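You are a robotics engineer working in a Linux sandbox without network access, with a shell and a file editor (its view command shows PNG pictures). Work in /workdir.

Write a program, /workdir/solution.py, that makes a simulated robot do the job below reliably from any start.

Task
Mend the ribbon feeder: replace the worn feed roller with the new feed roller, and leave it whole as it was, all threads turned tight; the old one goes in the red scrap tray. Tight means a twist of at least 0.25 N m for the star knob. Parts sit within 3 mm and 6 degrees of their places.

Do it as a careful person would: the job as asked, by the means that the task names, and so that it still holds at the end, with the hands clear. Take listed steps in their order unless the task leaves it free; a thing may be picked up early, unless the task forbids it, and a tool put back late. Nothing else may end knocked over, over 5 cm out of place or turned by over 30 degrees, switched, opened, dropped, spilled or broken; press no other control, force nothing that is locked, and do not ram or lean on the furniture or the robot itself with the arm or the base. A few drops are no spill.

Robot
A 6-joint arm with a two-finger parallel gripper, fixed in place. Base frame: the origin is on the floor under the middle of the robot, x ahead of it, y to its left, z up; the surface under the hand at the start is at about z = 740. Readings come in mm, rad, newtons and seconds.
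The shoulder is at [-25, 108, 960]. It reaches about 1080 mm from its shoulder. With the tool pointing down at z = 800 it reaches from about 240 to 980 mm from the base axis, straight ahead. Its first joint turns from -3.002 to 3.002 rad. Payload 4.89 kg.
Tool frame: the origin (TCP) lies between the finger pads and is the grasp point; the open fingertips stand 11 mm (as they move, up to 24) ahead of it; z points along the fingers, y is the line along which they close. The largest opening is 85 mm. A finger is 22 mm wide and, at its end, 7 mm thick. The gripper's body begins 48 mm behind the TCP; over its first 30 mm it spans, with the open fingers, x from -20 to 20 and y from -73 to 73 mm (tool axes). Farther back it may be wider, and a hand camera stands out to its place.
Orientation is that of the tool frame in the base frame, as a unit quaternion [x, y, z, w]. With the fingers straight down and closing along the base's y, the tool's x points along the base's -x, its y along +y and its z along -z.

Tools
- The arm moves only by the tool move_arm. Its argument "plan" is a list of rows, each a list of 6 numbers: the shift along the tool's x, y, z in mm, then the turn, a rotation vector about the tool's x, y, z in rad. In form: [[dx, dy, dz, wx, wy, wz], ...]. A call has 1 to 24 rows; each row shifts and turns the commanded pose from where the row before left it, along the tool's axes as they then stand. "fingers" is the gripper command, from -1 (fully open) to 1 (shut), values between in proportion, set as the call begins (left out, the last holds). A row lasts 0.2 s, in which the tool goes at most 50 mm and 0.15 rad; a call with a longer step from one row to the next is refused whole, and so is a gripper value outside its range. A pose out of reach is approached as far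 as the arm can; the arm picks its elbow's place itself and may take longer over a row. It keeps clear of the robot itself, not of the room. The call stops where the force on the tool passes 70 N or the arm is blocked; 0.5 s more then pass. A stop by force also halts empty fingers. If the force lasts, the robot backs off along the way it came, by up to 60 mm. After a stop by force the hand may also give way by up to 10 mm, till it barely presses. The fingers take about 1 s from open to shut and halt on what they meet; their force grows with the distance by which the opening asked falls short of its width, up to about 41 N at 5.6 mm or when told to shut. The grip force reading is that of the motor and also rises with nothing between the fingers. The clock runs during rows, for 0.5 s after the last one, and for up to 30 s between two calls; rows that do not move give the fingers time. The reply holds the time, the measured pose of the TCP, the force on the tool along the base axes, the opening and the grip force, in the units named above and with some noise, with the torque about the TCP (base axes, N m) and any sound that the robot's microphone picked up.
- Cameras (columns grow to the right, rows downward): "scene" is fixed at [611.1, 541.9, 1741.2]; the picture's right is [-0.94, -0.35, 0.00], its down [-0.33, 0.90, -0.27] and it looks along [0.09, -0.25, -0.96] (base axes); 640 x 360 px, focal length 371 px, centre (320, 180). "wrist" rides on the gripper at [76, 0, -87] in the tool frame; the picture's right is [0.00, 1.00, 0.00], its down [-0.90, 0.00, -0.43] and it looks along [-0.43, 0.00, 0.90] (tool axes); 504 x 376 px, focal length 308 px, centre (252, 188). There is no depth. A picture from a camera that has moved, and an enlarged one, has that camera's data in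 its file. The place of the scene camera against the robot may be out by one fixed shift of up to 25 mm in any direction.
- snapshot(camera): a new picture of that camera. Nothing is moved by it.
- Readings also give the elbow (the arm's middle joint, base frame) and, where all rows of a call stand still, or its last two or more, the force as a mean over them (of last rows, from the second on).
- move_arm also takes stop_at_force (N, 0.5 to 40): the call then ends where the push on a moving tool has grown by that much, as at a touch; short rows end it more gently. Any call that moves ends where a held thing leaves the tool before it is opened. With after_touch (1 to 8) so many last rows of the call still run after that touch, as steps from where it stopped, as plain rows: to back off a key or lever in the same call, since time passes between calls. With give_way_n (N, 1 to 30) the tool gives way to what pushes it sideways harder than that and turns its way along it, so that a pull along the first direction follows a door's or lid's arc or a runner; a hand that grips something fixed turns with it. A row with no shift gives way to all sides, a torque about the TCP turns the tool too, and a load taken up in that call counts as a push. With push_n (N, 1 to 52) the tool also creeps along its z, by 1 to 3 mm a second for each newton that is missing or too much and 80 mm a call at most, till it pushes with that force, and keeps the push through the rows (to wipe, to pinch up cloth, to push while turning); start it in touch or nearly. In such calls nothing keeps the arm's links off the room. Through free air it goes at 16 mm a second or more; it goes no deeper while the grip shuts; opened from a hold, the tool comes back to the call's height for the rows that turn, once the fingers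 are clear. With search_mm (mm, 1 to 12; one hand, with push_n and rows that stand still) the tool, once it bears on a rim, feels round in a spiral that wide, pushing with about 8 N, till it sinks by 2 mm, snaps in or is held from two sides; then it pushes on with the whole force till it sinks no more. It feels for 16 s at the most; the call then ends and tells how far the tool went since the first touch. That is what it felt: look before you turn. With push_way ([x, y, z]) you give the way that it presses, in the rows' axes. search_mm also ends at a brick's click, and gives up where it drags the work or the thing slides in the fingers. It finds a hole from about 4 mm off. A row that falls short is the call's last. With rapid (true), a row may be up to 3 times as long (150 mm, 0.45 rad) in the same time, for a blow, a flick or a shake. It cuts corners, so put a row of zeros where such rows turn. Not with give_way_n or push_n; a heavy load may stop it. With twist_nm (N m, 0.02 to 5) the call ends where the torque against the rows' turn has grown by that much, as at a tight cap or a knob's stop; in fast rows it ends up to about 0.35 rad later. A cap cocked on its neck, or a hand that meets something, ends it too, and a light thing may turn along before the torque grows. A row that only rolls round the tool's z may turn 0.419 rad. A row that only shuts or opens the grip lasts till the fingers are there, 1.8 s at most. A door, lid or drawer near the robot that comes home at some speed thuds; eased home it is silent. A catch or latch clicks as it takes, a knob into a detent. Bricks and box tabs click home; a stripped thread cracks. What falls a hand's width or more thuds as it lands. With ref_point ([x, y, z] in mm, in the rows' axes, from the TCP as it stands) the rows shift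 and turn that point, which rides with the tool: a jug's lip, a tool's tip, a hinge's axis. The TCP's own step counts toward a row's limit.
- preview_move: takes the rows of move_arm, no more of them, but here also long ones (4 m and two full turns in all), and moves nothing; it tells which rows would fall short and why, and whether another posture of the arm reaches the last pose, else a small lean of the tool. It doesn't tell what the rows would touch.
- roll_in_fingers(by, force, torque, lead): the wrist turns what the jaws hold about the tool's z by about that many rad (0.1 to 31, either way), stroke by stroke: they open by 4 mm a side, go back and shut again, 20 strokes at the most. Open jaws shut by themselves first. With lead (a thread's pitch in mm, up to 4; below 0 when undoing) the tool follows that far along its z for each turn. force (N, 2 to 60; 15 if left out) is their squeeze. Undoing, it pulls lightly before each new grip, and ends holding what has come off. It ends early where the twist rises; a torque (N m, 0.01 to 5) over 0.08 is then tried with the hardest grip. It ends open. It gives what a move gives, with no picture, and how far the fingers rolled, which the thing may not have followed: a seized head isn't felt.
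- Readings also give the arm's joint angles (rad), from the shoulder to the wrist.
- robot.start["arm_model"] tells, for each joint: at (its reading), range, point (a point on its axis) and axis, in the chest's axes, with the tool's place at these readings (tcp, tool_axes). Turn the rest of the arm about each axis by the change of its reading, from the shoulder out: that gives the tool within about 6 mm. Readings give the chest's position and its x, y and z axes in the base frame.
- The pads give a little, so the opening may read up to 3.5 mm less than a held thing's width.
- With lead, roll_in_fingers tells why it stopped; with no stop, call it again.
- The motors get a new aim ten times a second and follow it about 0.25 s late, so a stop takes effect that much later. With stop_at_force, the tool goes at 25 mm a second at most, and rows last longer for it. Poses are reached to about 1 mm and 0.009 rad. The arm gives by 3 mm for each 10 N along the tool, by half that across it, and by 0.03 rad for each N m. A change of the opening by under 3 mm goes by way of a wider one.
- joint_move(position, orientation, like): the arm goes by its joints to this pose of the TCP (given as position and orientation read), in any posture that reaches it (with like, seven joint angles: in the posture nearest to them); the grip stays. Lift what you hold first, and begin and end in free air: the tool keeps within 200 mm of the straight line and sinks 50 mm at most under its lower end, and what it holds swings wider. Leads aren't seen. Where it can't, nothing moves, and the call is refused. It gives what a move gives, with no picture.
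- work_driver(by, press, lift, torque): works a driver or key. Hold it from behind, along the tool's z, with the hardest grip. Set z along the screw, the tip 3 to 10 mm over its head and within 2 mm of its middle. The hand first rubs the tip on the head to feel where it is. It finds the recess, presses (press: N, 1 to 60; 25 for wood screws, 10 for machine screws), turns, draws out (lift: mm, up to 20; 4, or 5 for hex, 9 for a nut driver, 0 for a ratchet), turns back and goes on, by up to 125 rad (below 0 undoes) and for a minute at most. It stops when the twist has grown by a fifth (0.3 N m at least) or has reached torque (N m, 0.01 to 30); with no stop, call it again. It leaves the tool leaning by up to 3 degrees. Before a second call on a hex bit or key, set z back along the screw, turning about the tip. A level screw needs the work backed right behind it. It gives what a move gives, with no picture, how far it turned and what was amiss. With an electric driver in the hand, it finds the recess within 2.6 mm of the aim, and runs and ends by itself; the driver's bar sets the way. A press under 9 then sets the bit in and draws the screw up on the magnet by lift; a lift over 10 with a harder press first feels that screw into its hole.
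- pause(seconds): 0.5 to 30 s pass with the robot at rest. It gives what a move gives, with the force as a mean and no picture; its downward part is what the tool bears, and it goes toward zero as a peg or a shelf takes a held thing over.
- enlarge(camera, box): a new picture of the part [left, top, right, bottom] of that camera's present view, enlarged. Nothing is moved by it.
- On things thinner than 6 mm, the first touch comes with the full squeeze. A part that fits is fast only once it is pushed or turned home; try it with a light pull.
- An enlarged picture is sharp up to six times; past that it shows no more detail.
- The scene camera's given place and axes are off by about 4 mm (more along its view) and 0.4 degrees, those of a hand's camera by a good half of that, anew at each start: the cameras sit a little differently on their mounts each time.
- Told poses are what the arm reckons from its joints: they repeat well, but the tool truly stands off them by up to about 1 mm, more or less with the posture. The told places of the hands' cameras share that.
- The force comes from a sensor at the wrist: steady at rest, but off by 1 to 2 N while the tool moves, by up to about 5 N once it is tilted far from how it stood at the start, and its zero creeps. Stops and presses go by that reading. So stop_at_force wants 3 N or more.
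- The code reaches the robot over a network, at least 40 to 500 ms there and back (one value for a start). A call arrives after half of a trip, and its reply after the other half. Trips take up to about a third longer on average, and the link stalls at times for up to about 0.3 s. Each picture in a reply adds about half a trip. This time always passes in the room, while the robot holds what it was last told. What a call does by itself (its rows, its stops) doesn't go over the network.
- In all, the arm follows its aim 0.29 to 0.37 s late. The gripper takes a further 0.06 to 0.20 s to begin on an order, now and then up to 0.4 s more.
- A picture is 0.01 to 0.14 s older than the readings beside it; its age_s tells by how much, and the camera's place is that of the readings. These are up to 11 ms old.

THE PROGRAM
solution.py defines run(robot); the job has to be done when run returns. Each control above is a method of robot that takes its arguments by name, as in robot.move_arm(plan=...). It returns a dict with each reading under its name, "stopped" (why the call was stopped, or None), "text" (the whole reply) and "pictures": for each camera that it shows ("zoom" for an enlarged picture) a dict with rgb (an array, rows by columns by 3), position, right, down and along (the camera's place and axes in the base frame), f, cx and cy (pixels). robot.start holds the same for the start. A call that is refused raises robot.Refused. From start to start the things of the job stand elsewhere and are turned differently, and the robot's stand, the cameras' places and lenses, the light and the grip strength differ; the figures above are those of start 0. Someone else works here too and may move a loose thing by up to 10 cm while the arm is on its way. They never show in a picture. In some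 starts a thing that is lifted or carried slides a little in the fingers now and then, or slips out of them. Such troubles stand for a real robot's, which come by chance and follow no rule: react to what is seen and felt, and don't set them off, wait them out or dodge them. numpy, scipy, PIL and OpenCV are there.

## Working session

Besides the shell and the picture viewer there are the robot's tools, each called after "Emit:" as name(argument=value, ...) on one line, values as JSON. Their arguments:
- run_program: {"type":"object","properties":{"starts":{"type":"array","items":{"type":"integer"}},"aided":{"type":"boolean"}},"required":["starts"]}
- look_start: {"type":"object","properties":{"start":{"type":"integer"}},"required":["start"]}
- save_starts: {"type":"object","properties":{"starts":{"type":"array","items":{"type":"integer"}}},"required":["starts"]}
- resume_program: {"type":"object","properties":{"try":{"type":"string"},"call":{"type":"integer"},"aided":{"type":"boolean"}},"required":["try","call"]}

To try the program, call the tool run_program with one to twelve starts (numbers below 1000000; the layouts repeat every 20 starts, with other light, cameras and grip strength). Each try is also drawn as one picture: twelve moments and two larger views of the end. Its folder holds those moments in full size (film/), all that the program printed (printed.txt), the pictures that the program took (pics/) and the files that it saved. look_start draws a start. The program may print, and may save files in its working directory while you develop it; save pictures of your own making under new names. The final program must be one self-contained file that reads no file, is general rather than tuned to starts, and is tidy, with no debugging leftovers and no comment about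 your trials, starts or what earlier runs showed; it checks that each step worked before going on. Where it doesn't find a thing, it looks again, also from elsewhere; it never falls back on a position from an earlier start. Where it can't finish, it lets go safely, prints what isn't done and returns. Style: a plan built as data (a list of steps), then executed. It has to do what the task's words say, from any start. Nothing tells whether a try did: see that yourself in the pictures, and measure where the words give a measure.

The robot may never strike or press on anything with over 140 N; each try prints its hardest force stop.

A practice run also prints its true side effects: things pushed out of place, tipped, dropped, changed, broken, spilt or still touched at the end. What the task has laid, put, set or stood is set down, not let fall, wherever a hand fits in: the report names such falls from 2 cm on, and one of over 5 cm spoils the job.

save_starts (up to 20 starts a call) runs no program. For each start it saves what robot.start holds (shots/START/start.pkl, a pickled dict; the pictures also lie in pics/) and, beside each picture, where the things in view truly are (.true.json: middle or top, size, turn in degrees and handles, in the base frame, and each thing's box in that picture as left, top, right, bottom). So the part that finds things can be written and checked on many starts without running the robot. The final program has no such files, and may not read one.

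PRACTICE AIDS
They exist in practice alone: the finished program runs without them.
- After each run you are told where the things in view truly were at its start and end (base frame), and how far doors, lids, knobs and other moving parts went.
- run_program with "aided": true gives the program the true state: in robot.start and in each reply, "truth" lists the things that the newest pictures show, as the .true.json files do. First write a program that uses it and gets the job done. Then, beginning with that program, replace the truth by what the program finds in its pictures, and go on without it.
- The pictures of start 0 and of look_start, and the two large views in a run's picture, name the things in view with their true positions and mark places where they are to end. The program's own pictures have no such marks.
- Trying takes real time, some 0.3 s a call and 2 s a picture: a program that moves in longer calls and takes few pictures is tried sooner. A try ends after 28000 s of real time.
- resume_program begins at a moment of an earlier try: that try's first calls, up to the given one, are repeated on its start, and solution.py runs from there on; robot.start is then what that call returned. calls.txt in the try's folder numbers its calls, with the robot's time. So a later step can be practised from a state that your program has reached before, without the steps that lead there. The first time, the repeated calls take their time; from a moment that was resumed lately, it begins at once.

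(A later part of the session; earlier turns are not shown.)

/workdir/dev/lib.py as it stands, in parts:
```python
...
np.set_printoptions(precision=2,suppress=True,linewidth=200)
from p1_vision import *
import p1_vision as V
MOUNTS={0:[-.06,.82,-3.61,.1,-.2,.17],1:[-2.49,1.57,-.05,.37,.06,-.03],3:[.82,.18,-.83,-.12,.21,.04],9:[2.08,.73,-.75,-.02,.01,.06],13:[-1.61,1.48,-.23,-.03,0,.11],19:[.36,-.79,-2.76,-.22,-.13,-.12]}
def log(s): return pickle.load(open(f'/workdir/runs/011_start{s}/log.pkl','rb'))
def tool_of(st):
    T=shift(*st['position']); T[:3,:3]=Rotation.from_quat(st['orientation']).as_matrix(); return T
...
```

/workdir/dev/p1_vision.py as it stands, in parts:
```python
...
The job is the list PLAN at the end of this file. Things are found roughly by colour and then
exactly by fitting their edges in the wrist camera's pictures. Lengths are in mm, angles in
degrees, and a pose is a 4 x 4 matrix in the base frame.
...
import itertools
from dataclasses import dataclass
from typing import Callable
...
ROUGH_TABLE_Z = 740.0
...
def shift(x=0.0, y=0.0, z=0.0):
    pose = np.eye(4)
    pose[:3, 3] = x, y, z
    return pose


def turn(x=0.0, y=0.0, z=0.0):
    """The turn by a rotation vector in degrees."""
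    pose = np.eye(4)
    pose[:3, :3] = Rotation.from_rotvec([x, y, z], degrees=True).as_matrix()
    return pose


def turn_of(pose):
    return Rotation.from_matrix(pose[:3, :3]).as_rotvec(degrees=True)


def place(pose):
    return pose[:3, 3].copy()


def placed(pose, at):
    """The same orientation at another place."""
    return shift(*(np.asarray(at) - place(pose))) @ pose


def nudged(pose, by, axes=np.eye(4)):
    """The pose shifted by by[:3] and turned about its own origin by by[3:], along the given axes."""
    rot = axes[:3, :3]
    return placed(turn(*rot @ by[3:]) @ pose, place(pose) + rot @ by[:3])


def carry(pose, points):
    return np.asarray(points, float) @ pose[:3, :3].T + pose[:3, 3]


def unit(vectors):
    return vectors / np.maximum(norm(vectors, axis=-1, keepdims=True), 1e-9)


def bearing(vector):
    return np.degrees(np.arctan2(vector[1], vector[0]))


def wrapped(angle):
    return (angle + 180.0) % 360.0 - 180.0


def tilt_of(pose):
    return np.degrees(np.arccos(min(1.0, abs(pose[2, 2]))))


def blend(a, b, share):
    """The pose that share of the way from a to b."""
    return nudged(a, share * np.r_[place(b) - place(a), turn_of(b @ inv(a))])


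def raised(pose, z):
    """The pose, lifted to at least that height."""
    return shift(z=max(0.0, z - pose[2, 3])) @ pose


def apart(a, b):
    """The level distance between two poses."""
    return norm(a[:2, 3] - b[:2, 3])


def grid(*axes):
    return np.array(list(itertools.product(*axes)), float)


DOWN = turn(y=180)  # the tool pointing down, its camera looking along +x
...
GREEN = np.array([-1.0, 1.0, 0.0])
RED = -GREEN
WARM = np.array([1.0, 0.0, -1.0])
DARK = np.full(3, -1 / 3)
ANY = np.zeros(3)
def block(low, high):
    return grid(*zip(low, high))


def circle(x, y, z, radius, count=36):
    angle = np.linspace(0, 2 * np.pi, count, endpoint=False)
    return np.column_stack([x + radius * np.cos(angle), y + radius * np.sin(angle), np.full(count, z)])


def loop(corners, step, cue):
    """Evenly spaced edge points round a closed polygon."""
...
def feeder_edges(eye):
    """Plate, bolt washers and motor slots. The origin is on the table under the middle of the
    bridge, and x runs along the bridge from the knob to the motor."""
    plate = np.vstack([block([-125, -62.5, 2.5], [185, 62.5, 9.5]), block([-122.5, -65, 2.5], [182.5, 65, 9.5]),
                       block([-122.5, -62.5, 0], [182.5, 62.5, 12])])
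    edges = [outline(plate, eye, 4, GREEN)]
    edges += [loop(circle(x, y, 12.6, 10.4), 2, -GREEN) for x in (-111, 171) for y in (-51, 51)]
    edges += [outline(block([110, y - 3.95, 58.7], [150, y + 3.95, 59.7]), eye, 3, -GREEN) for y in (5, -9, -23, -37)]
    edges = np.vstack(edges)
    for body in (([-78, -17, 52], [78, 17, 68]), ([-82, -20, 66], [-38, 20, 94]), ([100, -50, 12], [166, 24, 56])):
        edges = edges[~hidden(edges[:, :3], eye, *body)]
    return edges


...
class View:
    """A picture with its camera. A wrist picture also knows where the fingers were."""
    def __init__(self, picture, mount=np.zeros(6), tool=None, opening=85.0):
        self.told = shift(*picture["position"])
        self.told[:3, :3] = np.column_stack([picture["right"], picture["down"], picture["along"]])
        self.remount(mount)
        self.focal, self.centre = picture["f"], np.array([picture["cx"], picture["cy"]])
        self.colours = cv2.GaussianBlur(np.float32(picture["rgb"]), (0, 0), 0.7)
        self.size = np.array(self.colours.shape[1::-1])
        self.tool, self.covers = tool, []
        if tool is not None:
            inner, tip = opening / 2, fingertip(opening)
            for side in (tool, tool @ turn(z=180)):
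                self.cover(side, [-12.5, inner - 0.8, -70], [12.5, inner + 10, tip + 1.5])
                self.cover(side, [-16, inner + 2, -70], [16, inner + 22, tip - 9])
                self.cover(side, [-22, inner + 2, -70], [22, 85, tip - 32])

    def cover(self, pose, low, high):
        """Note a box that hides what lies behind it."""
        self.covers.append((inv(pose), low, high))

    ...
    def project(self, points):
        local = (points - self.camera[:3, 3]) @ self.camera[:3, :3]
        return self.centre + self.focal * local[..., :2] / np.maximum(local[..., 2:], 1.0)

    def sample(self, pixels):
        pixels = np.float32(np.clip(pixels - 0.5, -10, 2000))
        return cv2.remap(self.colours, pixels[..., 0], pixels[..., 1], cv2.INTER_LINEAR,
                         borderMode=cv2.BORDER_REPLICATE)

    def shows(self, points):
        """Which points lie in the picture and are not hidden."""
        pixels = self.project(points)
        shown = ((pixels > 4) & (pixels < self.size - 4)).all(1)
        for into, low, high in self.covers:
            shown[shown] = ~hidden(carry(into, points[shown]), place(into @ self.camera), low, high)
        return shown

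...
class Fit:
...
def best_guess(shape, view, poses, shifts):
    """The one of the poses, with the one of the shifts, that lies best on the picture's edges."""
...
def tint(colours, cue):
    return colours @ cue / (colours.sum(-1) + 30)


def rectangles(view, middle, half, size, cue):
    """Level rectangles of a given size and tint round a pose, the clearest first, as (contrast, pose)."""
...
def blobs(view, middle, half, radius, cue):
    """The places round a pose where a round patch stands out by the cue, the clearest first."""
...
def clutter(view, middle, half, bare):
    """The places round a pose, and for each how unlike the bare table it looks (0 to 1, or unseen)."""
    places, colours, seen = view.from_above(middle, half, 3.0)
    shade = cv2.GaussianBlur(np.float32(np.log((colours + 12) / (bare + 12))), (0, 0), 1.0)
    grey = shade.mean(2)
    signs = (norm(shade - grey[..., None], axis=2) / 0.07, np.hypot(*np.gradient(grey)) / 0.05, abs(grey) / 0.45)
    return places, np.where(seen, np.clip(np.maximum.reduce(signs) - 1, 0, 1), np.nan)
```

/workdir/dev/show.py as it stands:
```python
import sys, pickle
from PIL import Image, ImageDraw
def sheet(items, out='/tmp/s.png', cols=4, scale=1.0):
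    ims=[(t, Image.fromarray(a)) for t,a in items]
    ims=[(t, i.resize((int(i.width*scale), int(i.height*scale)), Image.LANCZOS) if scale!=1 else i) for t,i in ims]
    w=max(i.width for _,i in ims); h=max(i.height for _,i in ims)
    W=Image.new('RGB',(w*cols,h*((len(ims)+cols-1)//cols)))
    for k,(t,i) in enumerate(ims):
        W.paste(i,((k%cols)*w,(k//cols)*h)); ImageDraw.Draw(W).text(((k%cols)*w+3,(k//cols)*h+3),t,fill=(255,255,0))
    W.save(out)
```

View /tmp/s.png

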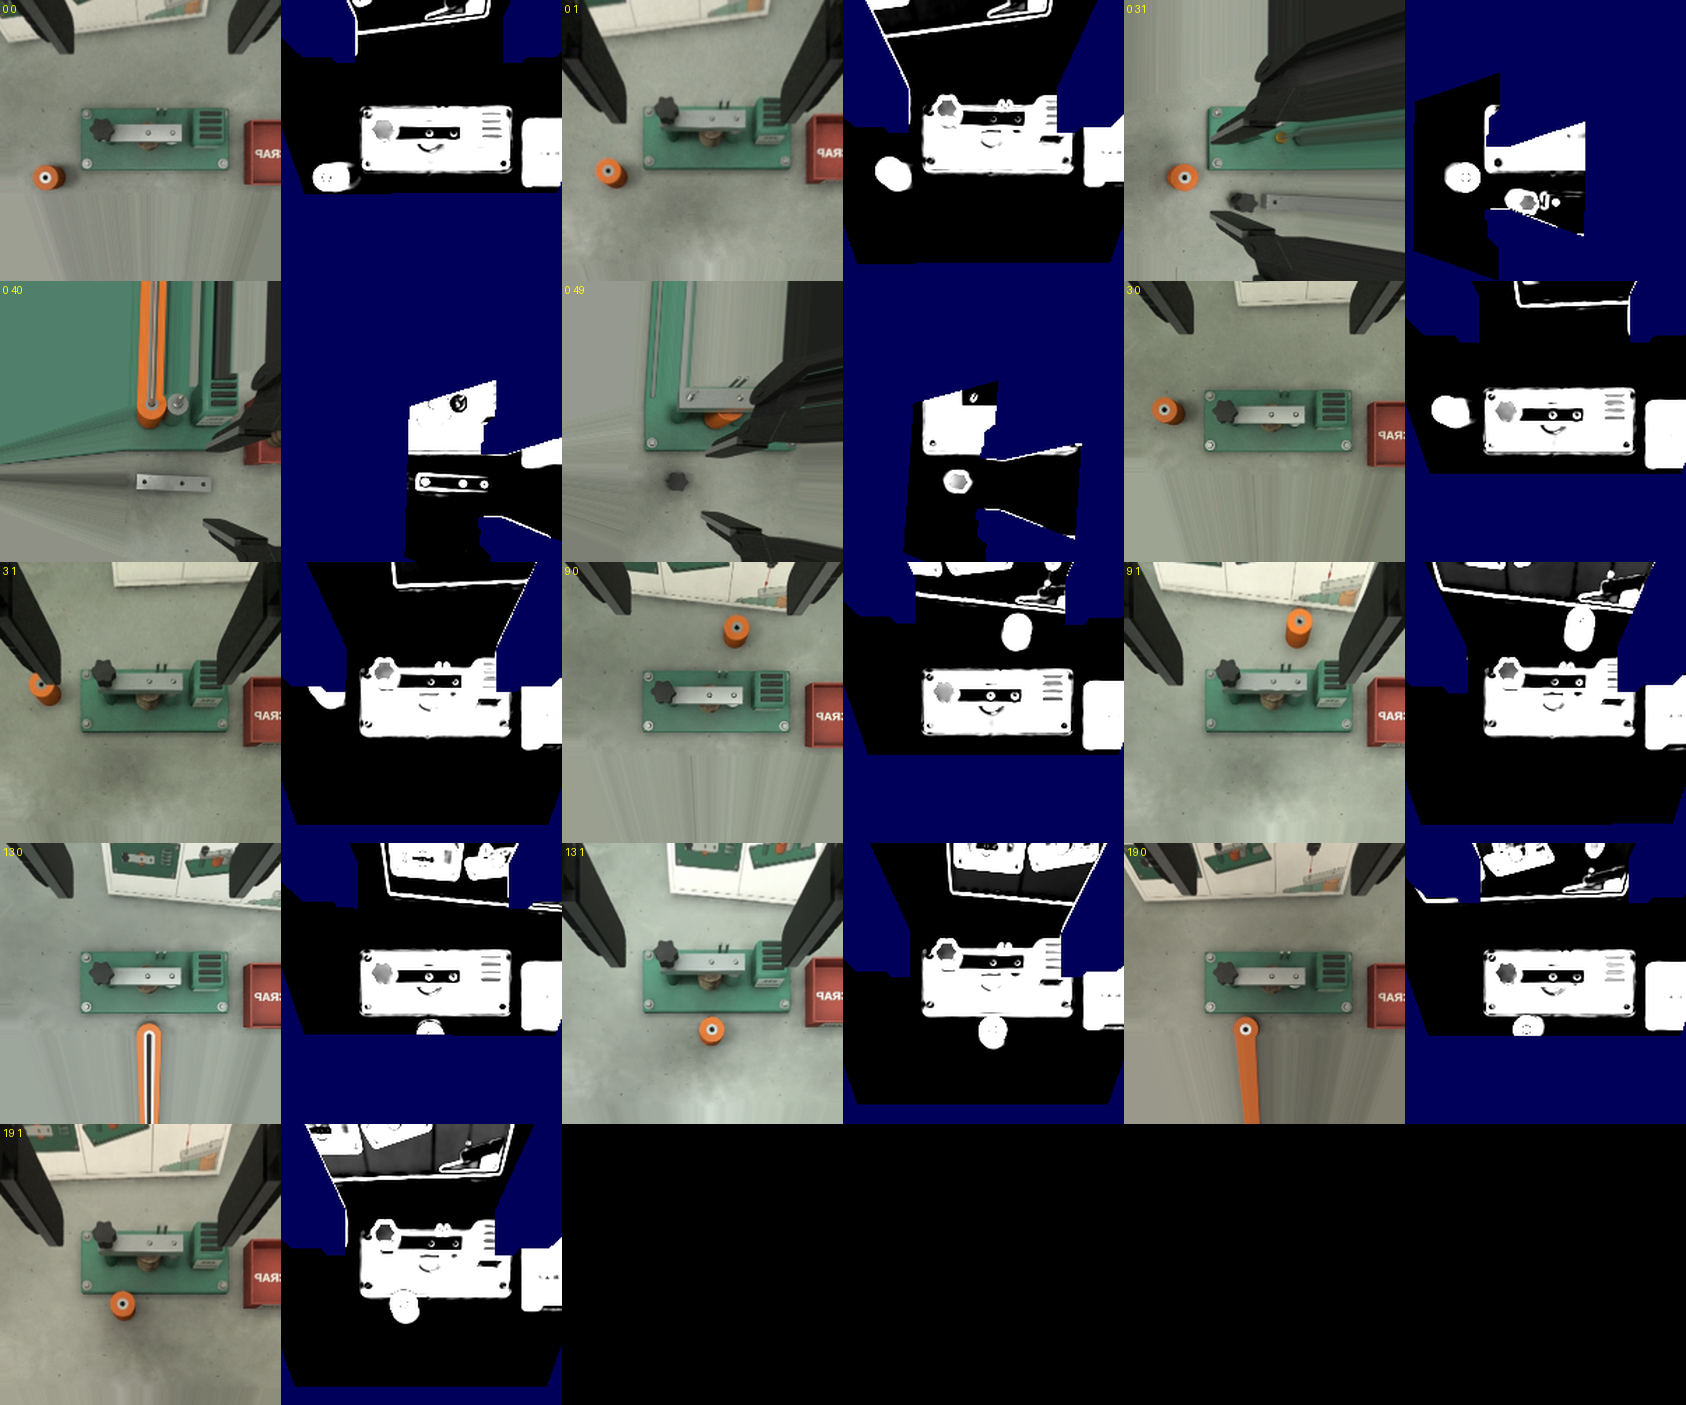

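```bash
cd /workdir && python3 - <<'EOF'
s=open('dev/p1_vision.py').read()
s=s.replace('''                self.cover(side, [-12.5, inner - 0.8, -70], [12.5, inner + 10, tip + 1.5])''','''                self.cover(side, [-13, inner - 1.5, -70], [13, inner + 10, tip + 2])''')
open('dev/p1_vision.py','w').write(s)
EOF
cat > dev/p2_arm.py <<'EOF'


# ------------------------------------------------------------------ the arm

SHOULDER = np.array([60.0, 0.0, 960.0])  # where the first joint's axis passes the shoulder
MOST_ROLL = 165.0
MOST_STRETCH = 806.0


class Mishap(Exception):
    """Something did not go as it was meant to."""


def yaw_of(tool):
    return bearing(-tool[:3, 0])


def posture(tool):
    """The first joint's angle, the wrist's roll, and the stretch from shoulder to wrist at a tool pose."""
    wrist = carry(tool, [0, 0, -242]) - SHOULDER
    swing = bearing(wrist) - np.degrees(np.arcsin(134 / max(norm(wrist[:2]), 135)))
    wrist, fingers = carry(turn(z=-swing), [wrist, tool[:3, 2]])[:, ::2]
    return swing, wrapped(swing - yaw_of(tool)), norm(wrist - 100 * unit(fingers[::-1] * [-1, 1]))


def reachable(tool):
    _, roll, stretch = posture(tool)
    return abs(roll) < MOST_ROLL and stretch < MOST_STRETCH and norm(place(tool)[:2] - SHOULDER[:2]) > 280


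def within_reach(tool):
    """The pose, drawn towards the robot as far as the arm needs."""
    while posture(tool)[2] > MOST_STRETCH:
        tool = shift(*5 * unit((SHOULDER - place(tool))[:2])) @ tool
    return tool


def upright(at, roll=0.0):
    """The tool pointing down at a place, with the wrist rolled that far."""
    tool = shift(*at) @ DOWN
    return shift(*at) @ turn(z=posture(tool)[0] - roll) @ DOWN


class Arm:
    """Moves the tool between poses. The robot takes steps from the pose that it was last told, which
    it does not report, so that pose is tracked in self.aim."""

    def __init__(self, robot):
        self.robot, self.gripping = robot, False
        self.read(robot.start)
        self.aim = self.pose

    def read(self, reply):
        self.pose = shift(*reply["position"])
        self.pose[:3, :3] = Rotation.from_quat(reply["orientation"]).as_matrix()
        self.load = reply.get("mean force", reply["ft_force"])[2]
        self.twist = reply["ft_torque"][2]
        self.opening = reply["grip_width"]
        self.stopped = reply["stopped"]

    def send(self, poses, **options):
        """Run through the poses, one to a row. Tells whether the arm got to the end."""
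        for first in range(0, len(poses), 24):
            batch = [self.aim] + poses[first:first + 24]
            steps = [inv(a) @ b for a, b in zip(batch, batch[1:])]
            plan = np.round([np.r_[place(step), np.radians(turn_of(step))] for step in steps], 6)
            self.read(self.robot.move_arm(plan=plan.tolist(), **options))
            if self.stopped:
                self.aim = self.pose
                return False
            self.aim = batch[-1]
        return True

    def go(self, *corners):
        """Move through free air by way of these poses, keeping the wrist within its range."""
        for _ in range(3):
            poses = [self.aim]
            for corner in corners:
                start = poses[-1]
                swing, roll, _ = np.subtract(posture(corner), posture(start))
                unturned = nudged(corner, [0, 0, 0, 0, 0, roll - swing])
                length = norm(place(corner) - place(start))
                angle = abs(swing - roll) + norm(turn_of(unturned @ inv(start)))
                count = int(np.ceil(max(length / 40, angle / 8) - 1e-3))
                poses += [nudged(blend(start, unturned, k / count), [0, 0, 0, 0, 0, (swing - roll) * k / count])
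                          for k in range(1, count + 1)] + [corner] * min(count, 2)
            if not self.send(poses[1:]):
                raise Mishap(f"the arm was {self.stopped}")
            miss = inv(self.aim) @ self.pose
            if norm(place(miss)) < 1.4 and norm(turn_of(miss)) < 0.7:
                self.aim = blend(self.aim, self.pose, 0.25)
                return
            self.aim, corners = self.pose, corners[-1:]
        raise Mishap("the arm does not get where it is sent")

    def feel(self, goal, force, gently=0.0):
        """Go straight to the goal, the last stretch gently, but stop at a touch. Tells whether it got there."""
        start, length = self.aim, max(norm(place(goal) - place(self.aim)), 0.1)
        brisk = max(length - gently, 0.0)
        marks = np.r_[np.linspace(0, brisk, int(np.ceil(brisk / 20)) + 1)[1:],
                      np.linspace(brisk, length, int(np.ceil((length - brisk) / 1.6)) + 1)[1:]]
        if self.send([blend(start, goal, mark / length) for mark in marks], stop_at_force=force):
            return True
        self.aim = blend(start, goal, (place(self.pose) - place(start)) @ (place(goal) - place(start)) / length ** 2)
        return False

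    def give_way(self):
        """Aim at where the tool has been pushed to sideways."""
        self.send([placed(self.aim, [*place(self.pose)[:2], self.aim[2, 3]])] * 2)

    def roll(self, angle, rise=0.0, rest=2, **options):
        """Turn about the fingers' axis, anticlockwise from above, rising as it goes."""
        count = int(np.ceil(abs(angle) / 22))
        poses = [self.aim @ shift(z=-rise * k / count) @ turn(z=-angle * k / count) for k in range(1, count + 1)]
        return self.send(poses + poses[-1:] * rest, **options)

    def open(self, opening):
        self.gripping = False
        self.send([self.aim], fingers=1 - 2 * opening / 85)

    def shut(self):
        self.gripping = True
        self.send([self.aim], fingers=1.0)
EOF
cat > dev/p3_job.py <<'EOF'


# ------------------------------------------------------------------ the parts

@dataclass(frozen=True, eq=False)
class Part:
    """A loose part. Its origin is its middle, and z points up as it sits in the feeder."""
    name: str
    shape: Callable
    half: tuple      # half its size
    seat: np.ndarray  # its pose in the feeder
    rise: float      # how far above its seat it leaves its pins
    width: float     # across the grip
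    hold: float      # the TCP's height above its middle
    spin: float      # the tool's yaw against it
    twin: float      # the turn after which it looks the same; 0 if it is round
    mark: tuple      # a patch to spot it by: place, radius and cue
    warmth: tuple = (-1.0, 1.0)  # the range of its face's tint from blue to red

    def grip(self, spin=0.0):
        """The tool's pose in the part's frame."""
        return turn(z=self.spin + spin) @ shift(z=self.hold) @ DOWN

    def box(self, margin):
        return -np.array(self.half) - margin, np.array(self.half) + margin


KNOB = Part("the star knob", knob_edges, (20, 20, 13), shift(-60, 0, 79), 10, 33.6, 14.5, 0, 60,
            ((0, 0, 8), 18, DARK))
BRIDGE = Part("the bridge", bridge_edges, (76, 15, 6), shift(0, 0, 60), 22, 30.0, 20.5, 0, 360,
              ((17, 0, 6), 4.6, DARK))
WORN = Part("the worn roller", partial(roller_edges, cue=ANY), (25, 25, 17), shift(17, 0, 33), 51, 49.0, 14, -12, 0,
            ((0, 0, 0), 25, WARM), (0.03, 0.25))
NEW = replace(WORN, name="the new roller", shape=partial(roller_edges, cue=RED), width=49.6, warmth=(0.25, 1.0))

PITCH = 1.25      # of the knob's thread
LEAD_IN = 7.4     # the knob's height above its seat where the thread begins
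STROKE = 240.0    # a whole number of lobes, within the wrist's range
TIGHT = 0.55      # N m, well above the twist asked for
GOOD = 0.6        # the score from which a fit counts
CARRY, CRUISE, OVERHEAD = 120.0, 135.0, 320.0  # heights of the TCP above the table


def recognise(part, views, guess, doubt, axes=np.eye(4)):
    """The part's fit near a guess, with no score if its colour is wrong."""
    found = fit(part.shape, views, guess, doubt, axes)
    face = views[0].sample(views[0].project(carry(found.pose, circle(0, 0, part.half[2], 14)))[None])
    return found if part.warmth[0] < np.median(tint(face, WARM)) < part.warmth[1] else Fit(found.pose, 0.0)


def twins(part, pose, step):
    """The pose turned about its own axis, as far as it takes to look the same again."""
    return [pose @ turn(z=yaw) for yaw in np.arange(0, max(part.twin, 1), step)]


def near(part, view, guess):
    """Look for the part close to a guessed pose."""
    if part.twin == 60:
        guess = best_guess(part.shape, view, twins(part, guess, 10), grid([-2, 0, 2], [-2, 0, 2], [0]))
    return recognise(part, [view], guess, [3, 3, 2, 1.5, 1.5, 4 if part.twin else 0.01])


def search(part, view, rests):
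    """Look for the part all over a picture. rests are poses at the heights where it may lie."""
    at, radius, cue = part.mark
    eye, fits = place(view.camera), []
    middle = shift(*place(view.tool)[:2], carry(rests[0], at)[2])
    spread = np.linspace(-0.8 * radius, 0.8 * radius, 9 if radius > 10 else 3)
    for blob in blobs(view, middle, 450, radius, cue)[:10]:
        for rest in rests:
            spot = eye + (blob - eye) * (carry(rest, at)[2] - eye[2]) / (blob[2] - eye[2])
            poses = [placed(pose, spot) @ shift(*-np.array(at)) for pose in twins(part, rest, 6)]
            guess = best_guess(part.shape, view, poses, grid(spread, spread, [0]))
            fits.append(recognise(part, [view], guess, [4, 4, 1.5, 1, 1, 4 if part.twin else 0.01]))
    return sorted((found for found in fits if found.score > GOOD), key=lambda found: -found.score)


# ------------------------------------------------------------------ the job

class Job:
    """What is known of the bench, and the skills that the plan's steps are made of."""

    def __init__(self, robot):
        self.robot, self.arm = robot, Arm(robot)
        self.table = ROUGH_TABLE_Z
        self.mount = np.zeros(6)
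        self.feeder = self.tray = self.bare = None
        self.view = None      # the newest picture
        self.places = {}      # where each part was last seen or put
        self.held = self.in_hand = None
        self.tight = False

    # ---- getting about and looking

    def travel(self, goal):
        """Go to a pose by way of a height that clears the feeder."""
        here = self.arm.aim
        low = self.table + (CARRY if self.held else CRUISE)
        high = max(here[2, 3], goal[2, 3], low)
        self.arm.go(raised(here, low), within_reach(raised(here, high)), within_reach(raised(goal, high)),
                    raised(goal, low), goal)

    def look(self, goal=None):
        if goal is not None:
            self.travel(goal)
        picture = self.robot.snapshot(camera="wrist")["pictures"]["wrist"]
        self.view = View(picture, self.mount, self.arm.pose, self.arm.opening)
        return self.view

    def scan(self, middle):
        """Pictures from high up: over a place, then from round about it."""
        axes = placed(turn(z=bearing(middle - SHOULDER)), [*middle[:2], self.table + OVERHEAD])
        self.arm.open(85)
        for offset in sorted(grid([0, -200, 200], [0, -300, 300], [0]), key=norm):
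            goal = within_reach(upright(carry(axes, offset)))
            if reachable(goal):
                yield self.look(goal)

    def survey(self, _):
        """Find the feeder, and from several views of it learn how the wrist camera truly sits."""
        scene = View(self.robot.snapshot(camera="scene")["pictures"]["scene"])
        hints = rectangles(scene, shift(500, 0, self.table + 12), 950, (310, 130), GREEN)
        for middle in [place(pose) for _, pose in hints[:1]] + [np.array([600.0, 0.0, 0.0])]:
            for view in self.scan(middle):
                plates = rectangles(view, shift(*place(view.tool)[:2], self.table + 12), 450, (310, 130), GREEN)
                fits = [fit(feeder_edges, [view], plate @ turn(z=flip) @ shift(-30, 0, -12), [8, 8, 4, .3, .3, 3],
                            reaches=(10, 6, 4, 3, 2)) for _, plate in plates[:2] for flip in (0, 180)]
                best = max(fits, key=lambda found: found.score, default=None)
                if best and best.score > 0.75:
                    return self.calibrate(view, best.pose)
        raise Mishap("the feeder is not to be seen")

    def calibrate(self, overview, feeder):
        middle = carry(feeder, [30, 0, 12])
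        views = [overview]
        for roll, lean, back in ((0, 0, 0), (0, 15, 20), (90, -20, -20), (-90, -20, -20)):
            goal = upright(middle, roll) @ turn(y=lean) @ shift(back, 0, -165)
            views.append(self.look(within_reach(goal)))
        found = fit(feeder_edges, views, feeder, [5, 5, 5, .15, .15, 2], mount_doubt=[2.5] * 3 + [0.3] * 3)
        if found.score < 0.7:
            raise Mishap("the views of the feeder do not agree")
        self.mount, self.table = found.mount, found.pose[2, 3]
        self.feeder = placed(turn(z=bearing(found.pose[:3, 0])), place(found.pose))
        border = carry(self.feeder, loop(block([-150, -90, 0], [210, 90, 0])[[0, 2, 6, 4]], 5, ANY)[:, :3])
        self.bare = np.median(overview.sample(overview.project(border[overview.shows(border)])[None])[0], axis=0)
        self.places = {part: self.feeder @ part.seat for part in (KNOB, BRIDGE, WORN)}

    def surveyed(self, _):
        return self.feeder is not None

    def close_look(self, part, pose):
        """A picture from above a pose, and the part's fit in it."""
        self.arm.open(85)
        at = [*place(pose)[:2], max(self.table + CRUISE, pose[2, 3] + 90)]
        roll = posture(placed(self.arm.aim, at))[1]
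        return near(part, self.look(within_reach(upright(at, np.clip(roll, -150, 150)))), pose)

    def locate(self, part):
        """The part's pose, looked for first where it was last and then farther afield."""
        rests = [self.feeder @ shift(z=floor + part.half[2]) for floor in (0, 12)]
        rests += [self.feeder @ shift(z=height) @ part.seat for height in (0, part.rise)]
        last = self.places.get(part)
        fits = [] if last is None else [self.close_look(part, last)]
        if fits and fits[0].score < GOOD:
            fits = [self.close_look(part, found.pose) for found in search(part, self.view, rests)[:1]]
        if not fits or fits[0].score < GOOD:
            fits = [self.seek(part, place(self.feeder if last is None else last), rests)]
        self.places[part] = fits[0].pose
        return fits[0].pose

    def seek(self, part, middle, rests):
        """Search from high up. A find has to show from a second place too, which a picture of it does not."""
        for view in self.scan(middle):
            for found in search(part, view, rests)[:2]:
                side = np.copysign(90, carry(inv(view.tool), place(found.pose))[1])
                second = self.look(within_reach(view.tool @ shift(y=side)))
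                found = recognise(part, [view, second], found.pose, [4, 4, 6, 1, 1, 3 if part.twin else 0.01])
                if found.score > GOOD and abs(found.pose[2, 3] - self.table - 55) < 55:
                    found = self.close_look(part, found.pose)
                    if found.score < GOOD:
                        found = (search(part, self.view, rests) + [found])[0]
                    if found.score > GOOD:
                        return found
        raise Mishap(f"{part.name} is not to be seen")

    def tray_in(self, view):
        middle = shift(*place(view.tool)[:2], self.table + 25)
        guesses = [pose @ shift(z=-25) for _, pose in rectangles(view, middle, 450, (130, 130), RED)[:2]]
        for guess in ([] if self.tray is None else [self.tray]) + guesses:
            found = fit(tray_edges, [view], guess, [6, 6, .3, .1, .1, 3], reaches=(10, 6, 4, 3, 2))
            if found.score > GOOD:
                self.tray = found.pose
                return True
        return False

    def free_spots(self, part):
        """Poses on the bare table beside the feeder with room for the part and the fingers, the best first."""
        side = np.copysign(1, carry(inv(self.feeder), SHOULDER)[1])
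        best = self.feeder @ shift(part.seat[0, 3] * 2 + 30, side * 125)
        room = (2 * ((part.half[0] + 30) // 3) + 1, 2 * 17 + 1)
        for view in self.scan(place(best)):
            places, marks = clutter(view, best, 240, self.bare)
            crowded = cv2.blur(np.nan_to_num(marks, nan=1.0), room, borderType=cv2.BORDER_REPLICATE) > 0.003
            cost = np.where(crowded, np.inf, norm(places - place(best), axis=2))
            spots = []
            while len(spots) < 3 and cost.min() < 200:
                at = places[np.unravel_index(cost.argmin(), cost.shape)]
                cost[norm(places - at, axis=2) < 80] = np.inf
                spot = placed(self.feeder, at) @ shift(z=part.half[2])
                if reachable(upright([*at[:2], self.table + CRUISE])):
                    spots.append(spot)
            if spots:
                return spots
        raise Mishap("there is no free place on the table")

    # ---- what the steps check

    def seat_error(self, part, pose):
        """How far a pose is from the part's seat, in mm and in degrees."""
        error = inv(self.feeder @ part.seat) @ pose
        return norm(place(error)), norm(turn_of(error)) if part.twin == 360 else tilt_of(error)

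    def seated(self, part):
        distance, angle = self.seat_error(part, self.locate(part))
        return distance < 2.5 and angle < 4

    def aside(self, part):
        corners = carry(inv(self.feeder) @ self.locate(part), block(*part.box(0)))
        return (corners.max(0)[:2] < [-125, -65]).any() or (corners.min(0)[:2] > [185, 65]).any()

    def scrapped(self, part):
        pose = self.locate(part)
        return self.tray is not None and (abs(place(inv(self.tray) @ pose)) < 40).all()

    def tightened(self, part):
        return self.seated(part) and self.tight

    # ---- taking hold

    def best_spin(self, part, pose):
        """The turn of the grip that has the most room for the fingers and is easiest on the wrist."""
        if self.seat_error(part, pose)[0] < 10:
            spins, places, marks = (0, 180), np.zeros((0, 3)), np.zeros(0)
        else:
            spins = range(0, 360, min(part.twin or 10, 180))
            self.view.cover(pose, *part.box(3))
            places, marks = clutter(self.view, placed(self.feeder, [*place(pose)[:2], self.table]), 120, self.bare)
            places, marks = places.reshape(-1, 3), np.nan_to_num(marks.ravel())

        def cost(spin):
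            tool = pose @ part.grip(spin)
            x, y, _ = carry(inv(tool), places).T
            fingers = (abs(x) < 18) & (abs(y) < part.width / 2 + 32)
            camera = (abs(x - 85) < 30) & (abs(y) < 45)
            awkward = abs(posture(tool)[1]) / 90 + (2 if part.twin == 360 and spin else 0)
            return marks @ (fingers * 0.5 + camera * 0.005) + awkward + 1000 * (not reachable(tool))

        return min(spins, key=cost)

    def straddle(self, part, spin):
        """Bring the open fingers round the part, watching in case it is moved."""
        pose = self.places[part]
        above = shift(z=-part.half[2] - 30 + part.hold)
        self.arm.open(part.width + 20)
        self.travel(pose @ part.grip(spin) @ above)
        for descend in (True, False):
            found = recognise(part, [self.look()], pose, [3, 3, 1, 1, 1, 3 if part.twin else 0.01])
            if found.score < GOOD or apart(found.pose, pose) > 6:
                raise Mishap(f"{part.name} is no longer where it was")
            pose = self.places[part] = found.pose if tilt_of(found.pose) > 4 else levelled(found.pose)
            if descend:
                self.arm.go(pose @ part.grip(spin) @ above)
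                if not self.arm.feel(pose @ part.grip(spin), 6):
                    raise Mishap(f"the fingers met something beside {part.name}")
        if apart(self.arm.pose, pose @ part.grip(spin)) > 1.2:
            self.arm.go(pose @ part.grip(spin))

    def shut_on(self, part):
        self.arm.shut()
        if abs(self.arm.opening - part.width) > 2.5:
            raise Mishap(f"the fingers did not shut on {part.name} as they should")

    def lift(self, part):
        """Draw the gripped part straight up to carrying height."""
        self.held, self.in_hand = part, inv(self.arm.pose) @ self.places[part]
        for _ in range(4):
            if self.arm.feel(raised(shift(z=5) @ self.arm.aim, self.table + CARRY), 12):
                return self.check_grip()
            self.check_grip()
            self.arm.give_way()
        raise Mishap(f"{part.name} sticks")

    def pick_up(self, part):
        self.straddle(part, self.best_spin(part, self.places[part]))
        self.shut_on(part)
        self.lift(part)

    def check_grip(self):
        """See how the held part sits in the fingers now."""
        part, view = self.held, self.look()
        doubt = [3, 1, 3, 1, 4, 1.5 if part.twin else 0.01]
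        found = fit(part.shape, [view], view.tool @ self.in_hand, doubt, view.tool)
        if found.score < GOOD + 0.1:
            poses = [nudged(view.tool @ self.in_hand, [0, 0, sunk, 0, pivot, 0], view.tool)
                     for sunk in range(-6, 19, 3) for pivot in range(-30, 31, 5)]
            guess = best_guess(part.shape, view, poses, np.outer(np.arange(-14, 14.1, 1), view.tool[:3, 0]))
            found = max(found, fit(part.shape, [view], guess, doubt, view.tool), key=lambda other: other.score)
        if self.arm.opening < part.width - 8:
            self.places[part], self.held = view.tool @ self.in_hand, None
            raise Mishap(f"{part.name} slipped out of the fingers")
        if found.score < GOOD - 0.1:
            raise Mishap(f"{part.name} sits badly in the fingers")
        self.in_hand, self.places[part] = inv(view.tool) @ found.pose, found.pose
        view.cover(found.pose, *part.box(1.5))

    # ---- putting down

    def tool_for(self, pose, yaw=None):
        """The tool's pose that gives the held part this pose, turned about its axis if the tool's yaw is given."""
        tool = pose @ inv(self.in_hand)
        return tool if yaw is None else pose @ turn(z=yaw - yaw_of(tool)) @ inv(self.in_hand)

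    def carry_over(self, pose, yaw=None):
        self.travel(raised(self.tool_for(pose, yaw), self.table + CARRY))
        self.check_grip()

    def lower(self, tool, gently):
        """Lower the held part till something bears it. Tells how far above the pose that was."""
        self.arm.go(placed(tool, [*place(tool)[:2], self.arm.aim[2, 3]]))
        short = np.inf
        for _ in range(8):
            self.arm.feel(placed(self.arm.aim, [*place(self.arm.aim)[:2], tool[2, 3] - 5]), 4.5, gently + 5)
            before, short = short, self.arm.pose[2, 3] - tool[2, 3]
            if short < 1.2 or short > before - 0.7:
                break
            self.arm.give_way()
        return short

    def release(self, slack=18):
        part, self.held = self.held, None
        self.places[part] = self.arm.pose @ self.in_hand
        self.arm.open(part.width + slack)

    def set_down(self, spots):
        for spot in spots:
            yaw = yaw_of(spot @ self.held.grip()) if self.held is BRIDGE else yaw_of(self.arm.aim)
            self.carry_over(spot, yaw)
            if self.lower(self.tool_for(spot, yaw), 6) < 4:
                return self.release()
        raise Mishap("the places on the table are taken")

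    def thread_on(self, part, height, yaw):
        """Lower the held part over its pins, to that height above its seat."""
        for offset in [(0, 0), (0, 0)] + [1.3 * np.array(way) for way in ((1, 0), (-1, 0), (0, 1), (0, -1))]:
            self.carry_over(self.feeder @ part.seat, yaw)
            feeder = fit(feeder_edges, [self.view], self.feeder, [.5, .5, .1, .01, .01, .1], reaches=(3, 2, 2)).pose
            goal = feeder @ shift(*offset, height) @ part.seat
            if self.lower(self.tool_for(goal, yaw), part.rise - height + 4) < 1.4:
                self.check_grip()
                distance, angle = self.seat_error(part, shift(z=-height) @ self.places[part])
                if distance < 2.5 and angle < 4:
                    return
            self.lift(part)
        raise Mishap(f"{part.name} does not go on")

    def recover(self):
        """Put down whatever is still held, and take the open hand clear."""
        if self.held and self.arm.opening > self.held.width - 8:
            self.set_down(self.spots)
        self.held = None
        self.arm.open(min(85, self.arm.opening + 18))
        self.arm.feel(raised(shift(z=1) @ self.arm.aim, self.table + CRUISE), 15)

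    # ---- the knob

    def straddle_knob(self, lowest, highest):
        """Bring the fingers round two flats of the knob, with the wrist's roll between these angles."""
        pose = self.places[KNOB]
        self.straddle(KNOB, min(range(0, 360, 60), key=lambda spin: abs(
            posture(pose @ KNOB.grip(spin))[1] - (lowest + highest) / 2)))

    def unscrew(self):
        self.straddle_knob(STROKE - MOST_ROLL, MOST_ROLL)
        climb = PITCH * STROKE / 360
        for _ in range(16):
            start = self.arm.aim
            self.arm.send([start] * 2)
            unloaded = self.arm.load
            self.shut_on(KNOB)
            if not self.arm.roll(STROKE, climb + 4, rest=3):
                raise Mishap("the knob does not turn")
            self.places[KNOB] = self.arm.pose @ inv(KNOB.grip())
            if self.arm.load > unloaded - 3.5:
                return self.lift(KNOB)
            self.arm.open(KNOB.width + 16)
            self.arm.roll(-STROKE, -4)
        raise Mishap("the knob does not come off")

    def start_thread(self):
        """Set the held knob on the stud and turn it till a light pull no longer lifts it."""
        climb = PITCH * STROKE / 360
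        for _ in range(3):
            seat = place(self.feeder @ KNOB.seat)
            yaw = yaw_of(upright(seat, -STROKE / 2))
            self.carry_over(self.feeder @ KNOB.seat, yaw)
            self.arm.send([self.arm.aim] * 2)
            unloaded = self.arm.load
            self.thread_on(KNOB, LEAD_IN, yaw)
            self.arm.send([shift(z=-1.5) @ self.arm.aim])
            self.arm.roll(-STROKE, -climb)
            self.arm.send([placed(self.arm.aim, [*place(self.arm.aim)[:2], self.arm.pose[2, 3] + 4.5])] * 4)
            if self.arm.load < unloaded - 3.5:
                self.arm.send([shift(z=-4.5) @ self.arm.aim])
                return self.release(16)
            self.places[KNOB] = self.arm.pose @ self.in_hand
            self.lift(KNOB)
        raise Mishap("the knob's thread does not take")

    def run_down(self):
        self.straddle_knob(-MOST_ROLL, MOST_ROLL - STROKE)
        for _ in range(14):
            self.shut_on(KNOB)
            free = self.arm.roll(-STROKE, -PITCH * STROKE / 360, twist_nm=0.12)
            self.places[KNOB] = self.arm.pose @ inv(KNOB.grip())
            self.arm.open(KNOB.width + 16)
            if not free:
                return
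            self.arm.roll(STROKE)
        raise Mishap("the knob does not come down on the bridge")

    # ---- the steps

    def set_aside(self, part):
        pose, view = self.places[part], self.view
        self.spots = self.free_spots(part)
        self.view = view
        if part is KNOB and self.on_stud(pose):
            self.unscrew()
        else:
            self.pick_up(part)
        self.set_down(self.spots)

    def on_stud(self, pose):
        offset = place(inv(self.feeder @ KNOB.seat) @ pose)
        return norm(offset[:2]) < 2.5 and offset[2] < LEAD_IN + 1 and tilt_of(pose) < 4

    def scrap(self, part):
        view = self.view
        if not any(self.tray_in(view) for view in self.scan(carry(self.feeder, [200, 0, 0]))):
            raise Mishap("the tray is not to be seen")
        self.view = view
        self.pick_up(part)
        for _ in range(3):
            tray = self.tray
            options = [(tray @ turn(z=quarter) @ shift(-back, 0, 4 + part.half[2]) @ part.grip(-part.spin))
                       for back in (0, 12, 24) for quarter in (0, 90, 180, 270)]
            tool = min(options, key=lambda tool: (not reachable(raised(tool, self.table + CRUISE)),
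                                                  round(apart(tool, tray)), abs(wrapped(yaw_of(tool) - yaw_of(self.arm.aim)))))
            spot = tool @ inv(part.grip())
            self.carry_over(spot, yaw_of(tool))
            if not self.tray_in(self.view):
                break
            if apart(tray, self.tray) < 6 and self.lower(self.tool_for(spot, yaw_of(tool)), 6) < 4:
                return self.release(12)
        raise Mishap("the way into the tray is not clear")

    def refit(self, part):
        self.pick_up(part)
        seat = self.feeder @ part.seat
        yaws = [yaw_of(seat @ part.grip(spin)) for spin in (0, 180) if reachable(seat @ part.grip(spin))]
        self.thread_on(part, 0, None if part is BRIDGE else yaws[0])
        self.release()

    def screw_on(self, part):
        if not self.on_stud(self.places[part]):
            self.pick_up(part)
            self.start_thread()
            self.locate(part)
        self.run_down()

    def tighten(self, part):
        self.straddle_knob(-60, 0)
        self.arm.send([self.arm.aim] * 2)
        slack, twists = self.arm.twist, [0.0]
        self.shut_on(part)
        while len(twists) < 40 and min(twists[-2:]) < TIGHT and self.arm.opening < part.width + 1.5:
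            self.arm.roll(-3, rest=0)
            twists.append(self.arm.twist - slack)
        self.tight = max(map(min, zip(twists, twists[1:])), default=0) > 0.4
        self.arm.open(part.width + 16)


def levelled(pose):
    return placed(turn(z=bearing(pose[:3, 0])), place(pose))


# ------------------------------------------------------------------ the plan

@dataclass(frozen=True)
class Step:
    aim: str
    act: Callable
    done: Callable
    part: Part = None


PLAN = [
    Step("find the feeder", Job.survey, Job.surveyed),
    Step("unscrew the star knob and set it aside", Job.set_aside, Job.aside, KNOB),
    Step("lift off the bridge and set it aside", Job.set_aside, Job.aside, BRIDGE),
    Step("put the worn roller in the scrap tray", Job.scrap, Job.scrapped, WORN),
    Step("put the new roller on the shaft", Job.refit, Job.seated, NEW),
    Step("put the bridge back on its pins", Job.refit, Job.seated, BRIDGE),
    Step("screw the star knob back on", Job.screw_on, Job.seated, KNOB),
    Step("tighten the star knob", Job.tighten, Job.tightened, KNOB),
]
ATTEMPTS = 6


def perform(job, step):
    """Work at a step till it is seen to be done. Tells whether it is."""
    for attempt in range(ATTEMPTS + 1):
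        try:
            if step.done(job, step.part):
                return True
            if attempt < ATTEMPTS:
                step.act(job, step.part)
        except (Mishap, job.robot.Refused) as mishap:
            print(f"{step.aim}: {mishap}")
            job.recover()
    return False


def run(robot):
    job = Job(robot)
    left = list(PLAN)
    while left and perform(job, left[0]):
        print(f"done: {left.pop(0).aim}")
    for step in left:
        print(f"NOT DONE: {step.aim}")
    job.travel(within_reach(raised(job.arm.aim, job.table + OVERHEAD)))
EOF
sed -i 's/^from dataclasses import dataclass$/from dataclasses import dataclass, replace\nfrom functools import partial/' dev/p1_vision.py
cat > dev/p9_debug.py <<'EOF'


# ---- development logging
import pickle as _pickle, time as _time, traceback as _tb
np.set_printoptions(precision=2, suppress=True, linewidth=200)
_LOG, _TRACE = [], []
def _note(*a):
    _TRACE.append(' '.join(str(x) for x in a))
def _p(T):
    return '%s y%.1f t%.1f' % (np.round(place(T), 1), bearing(T[:3, 0]), tilt_of(T))
def _wrap_method(cls, name):
    f = getattr(cls, name)
    def g(self, *a, **k):
        _note('>', name, *[x.name for x in a if isinstance(x, Part)])
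        r = f(self, *a, **k)
        if isinstance(r, (float, bool, np.floating, np.bool_)): _note('<', name, r)
        if name == 'check_grip': _note('  in_hand', place(self.in_hand).round(1), turn_of(self.in_hand @ DOWN).round(1), 'at', _p(self.places[self.held]))
        if name == 'calibrate': _note('  feeder', _p(self.feeder), 'mount', self.mount, 'bare', self.bare)
        if name == 'locate': _note('  located', _p(r))
        return r
    setattr(cls, name, g)
for _n in ('calibrate', 'locate', 'seek', 'free_spots', 'straddle', 'lift', 'check_grip', 'lower', 'release', 'thread_on', 'recover', 'unscrew', 'start_thread', 'run_down', 'tray_in'):
    _wrap_method(Job, _n)
_fit = fit
def fit(shape, views, guess, *a, **k):
    r = _fit(shape, views, guess, *a, **k)
    if r.score > 0.4: _note('  fit', getattr(shape, '__name__', 'roller'), '%.2f' % r.score, _p(r.pose), 'moved', (place(r.pose) - place(guess)).round(1))
    return r
class _Robot:
    def __init__(s, r): s.r, s.start, s.Refused, s.n, s.last = r, r.start, r.Refused, 0, r.start
    def move_arm(s, **k):
        s.n += 1
        try: r = s.r.move_arm(**k)
        except s.r.Refused as e:
            _note('REFUSED', e, k); raise
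        s.last = r
        T = shift(*r['position']); T[:3, :3] = Rotation.from_quat(r['orientation']).as_matrix()
        _note(s.n, 't', r['t'], len(k['plan']), {a: round(b, 2) for a, b in k.items() if a != 'plan'} or '', r['position'], 'y%.1f t%.1f j%.0f' % (yaw_of(T), tilt_of(T), np.degrees(r['joint angles'][6])), 'F', r.get('mean force', r['ft_force']), 'T', r['ft_torque'][2], 'w', r['grip_width'], (r['stopped'] or '')[:90], [(a, r[a]) for a in r if 'sound' in a or 'heard' in a] or '')
        return r
    def snapshot(s, camera):
        s.n += 1
        r = s.r.snapshot(camera=camera)
        _note(s.n, 'PIC', len(_LOG), camera)
        _LOG.append(dict(tag=str(s.n), pic=r['pictures'][camera], truth=r.get('truth'), state={a: s.last[a] for a in ('position', 'orientation', 'grip_width')}))
        return r
_run = run
_print = print
def print(*a):
    _note('##', *a); _print(*a)
def run(robot):
    try:
        _run(_Robot(robot))
    except Exception:
        _note(_tb.format_exc()); _print(_tb.format_exc()[-700:])
    finally:
        open('trace.txt', 'w').write('\n'.join(_TRACE) + '\n')
        _pickle.dump(_LOG, open('log.pkl', 'wb'))
EOF
cat > dev/build.sh <<'EOF'
#!/bin/bash
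cd /workdir
cat dev/p1_vision.py dev/p2_arm.py dev/p3_job.py > dev/sol.py
if [ "$1" = final ]; then cp dev/sol.py solution.py; else cat dev/sol.py dev/p9_debug.py > solution.py; fi
python3 -c "import ast,sys; ast.parse(open('solution.py').read()); import importlib; sys.dont_write_bytecode=True; sys.path.insert(0,'.'); import solution" && wc -l solution.py
EOF
chmod +x dev/build.sh; dev/build.sh
sed -i 's/from p1_vision import \*/from sol import */; s/import p1_vision as V/import sol as V/' dev/lib.py
cat > dev/t9.py <<'EOF'
from lib import *
for s in (0,19):
  for e in log(s)[:12]:
    T=tool_of(e['state']); j=np.degrees(e['state']['joint angles']); print(np.round(posture(T),1), j[[0,6,3]].round(1))
for f in ([780,320],[630,-430]):
  for roll, lean, back in ((0, 0, 0), (0, 15, 20), (90, -20, -20), (-90, -20, -20)):
    g=upright([f[0],f[1]+30,752], roll) @ turn(y=lean) @ shift(back, 0, -165)
    print(place(g),np.round(posture(g)),'cam',carry(g,[76,0,-87]),'axis',g[:3,:3]@[-.43,0,.9], 'target in cam deg', np.degrees(np.arctan2(76-(-back),165+87))-25.5)
EOF
python3 dev/t9.py
```

```text
1121 solution.py
[ 12.   12.  738.9] [12.  12.  50.7]
[ 13.1  13.1 608. ] [13.1 13.1 83.8]
[ 11.9  11.9 703.8] [11.9 11.9 61. ]
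[ 10.4  10.4 816.4] [10.4  9.7  4.6]
[ 14.2  14.1 577.6] [14.2 13.6 90.1]
[  9.9  99.7 681.9] [ 9.9 99.8 66.8]
[ 14.3 -75.6 704.4] [ 14.3 -75.6  60.9]
[   6.1 -113.8  653.7] [   6.1 -113.9   73.8]
[   6.3 -175.4  645.6] [   6.3 -175.3   75.6]
[   6.2 -175.4  645.4] [   6.2 -175.4   75.6]
[   6.2 -147.6  655.1] [   6.2 -147.6   73.4]
[  6.7 -86.8 529.8] [  6.7 -86.8  99.3]
[-46.6 -46.6 671.3] [-46.6 -46.6  69.5]
[-58.5 -58.5 582.4] [-58.5 -58.5  89.1]
[-46.  -46.  630.5] [-46.1 -46.1  79. ]
[-39.8 -39.7 734.7] [-39.8 -37.6  51.9]
[-54.5 -54.5 524.9] [-54.5 -53.6 100.2]
[-48.4  41.6 644.1] [-48.4  41.6  76. ]
[ -44.9 -135.1  610.3] [ -44.9 -135.1   83.4]
[ -50.9 -171.2  660.5] [ -50.9 -171.1   72.2]
[ -50.8 -175.3  651.8] [ -50.8 -175.3   74.2]
[ -50.9 -175.3  652. ] [ -50.9 -175.3   74.2]
[-50.2  62.1 653.1] [-50.2  62.1  73.9]
[-59.4 175.3 630.9] [-59.5 175.4  79. ]
[780. 350. 917.] [ 16.   0. 717.] cam [ 707.05  328.68 1004.  ] axis [ 0.41  0.12 -0.9 ] target in cam deg -8.717355854729295
[802.45 356.56 916.55] [ 16.   0. 808.] cam [ 753.6   342.28 1020.26] axis [ 0.18  0.05 -0.98] target in cam deg -4.645541960421653
[769.44 386.13 913.89] [ 25.  99. 742.] cam [741.07 483.24 969.65] axis [ 0.2  -0.68 -0.7 ] target in cam deg -12.971192290848489
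[790.56 313.87 913.89] [  8. -99. 703.] cam [818.93 216.76 969.65] axis [-0.2   0.68 -0.7 ] target in cam deg -12.971192290848489
[ 630. -400.  917.] [-46.   0. 616.] cam [ 577.35 -345.19 1004.  ] axis [ 0.3  -0.31 -0.9 ] target in cam deg -8.717355854729295
[ 646.2  -416.87  916.55] [-46.   0. 707.] cam [ 610.95 -380.16 1020.26] axis [ 0.13 -0.13 -0.98] target in cam deg -4.645541960421653
[ 657.15 -373.93  913.89] [-36. 100. 645.] cam [ 730.11 -303.84  969.65] axis [-0.51 -0.49 -0.7 ] target in cam deg -12.971192290848489
[ 602.85 -426.07  913.89] [ -56. -100.  601.] cam [ 529.89 -496.16  969.65] axis [ 0.51  0.49 -0.7 ] target in cam deg -12.971192290848489
```

```bash
cd /workdir && sed -i 's/((0, 0, 0), (0, 15, 20), (90, -20, -20), (-90, -20, -20))/((0, 0, 0), (0, -15, -10), (90, 20, 25), (-90, 20, 25))/' dev/p3_job.py && dev/build.sh
```

```text
1121 solution.py
```

Emit:
run_program(starts=[0,5], aided=true)

```text
start 0: the program ran to its end; ended at 592 s after 305 calls; force stops 0; side effects: none; picture: runs/013_start0/film.png
truly, at the start (base frame, mm): new feed roller middle [700.0, 85.0, 757.0], turned 159.0 degrees; roller bridge middle [780.0, 270.0, 800.0], turned -90.0 degrees; star knob middle [780.0, 210.0, 819.0], turned -90.0 degrees; worn feed roller middle [780.0, 287.0, 773.0], turned -90.0 degrees; red scrap tray top [750.0, 555.0, 744.0], turned -90.0 degrees
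truly, at the end (base frame, mm): new feed roller middle [780.0, 287.0, 773.0], turned -121.0 degrees; roller bridge middle [781.0, 271.0, 800.0], turned -90.0 degrees; star knob middle [780.0, 210.0, 819.0], turned -87.0 degrees; worn feed roller middle [750.0, 556.0, 761.0], turned -78.0 degrees; red scrap tray top [750.0, 555.0, 744.0], turned -90.0 degrees; leaflet middle [1109.0, 186.0, 873.0], turned -98.0 degrees
done: find the feeder
done: unscrew the star knob and set it aside
done: lift off the bridge and set it aside
done: put the worn roller in the scrap tray
done: put the new roller on the shaft
done: put the bridge back on its pins
done: screw the star knob back on
done: tighten the star knob

start 5: the program ran to its end; ended at 531 s after 309 calls; force stops 0; side effects: none; picture: runs/013_start5/film.png
truly, at the start (base frame, mm): new feed roller middle [750.0, 77.0, 757.0], turned -85.0 degrees; roller bridge middle [680.0, 370.0, 800.0], turned -90.0 degrees; star knob middle [680.0, 310.0, 819.0], turned -90.0 degrees; worn feed roller middle [680.0, 387.0, 773.0], turned -90.0 degrees; red scrap tray top [650.0, 655.0, 744.0], turned -90.0 degrees; scrap tray middle [650.0, 655.0, 755.0], turned -90.0 degrees
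truly, at the end (base frame, mm): new feed roller middle [680.0, 386.0, 773.0], turned 44.0 degrees; roller bridge middle [680.0, 370.0, 800.0], turned -90.0 degrees; star knob middle [680.0, 310.0, 819.0], turned -70.0 degrees; worn feed roller middle [650.0, 655.0, 761.0], turned -78.0 degrees; red scrap tray top [650.0, 655.0, 744.0], turned -90.0 degrees; leaflet middle [923.0, 533.0, 873.0], turned -91.0 degrees
done: find the feeder
done: unscrew the star knob and set it aside
done: lift off the bridge and set it aside
done: put the worn roller in the scrap tray
done: put the new roller on the shaft
done: put the bridge back on its pins
done: screw the star knob back on
done: tighten the star knob
```

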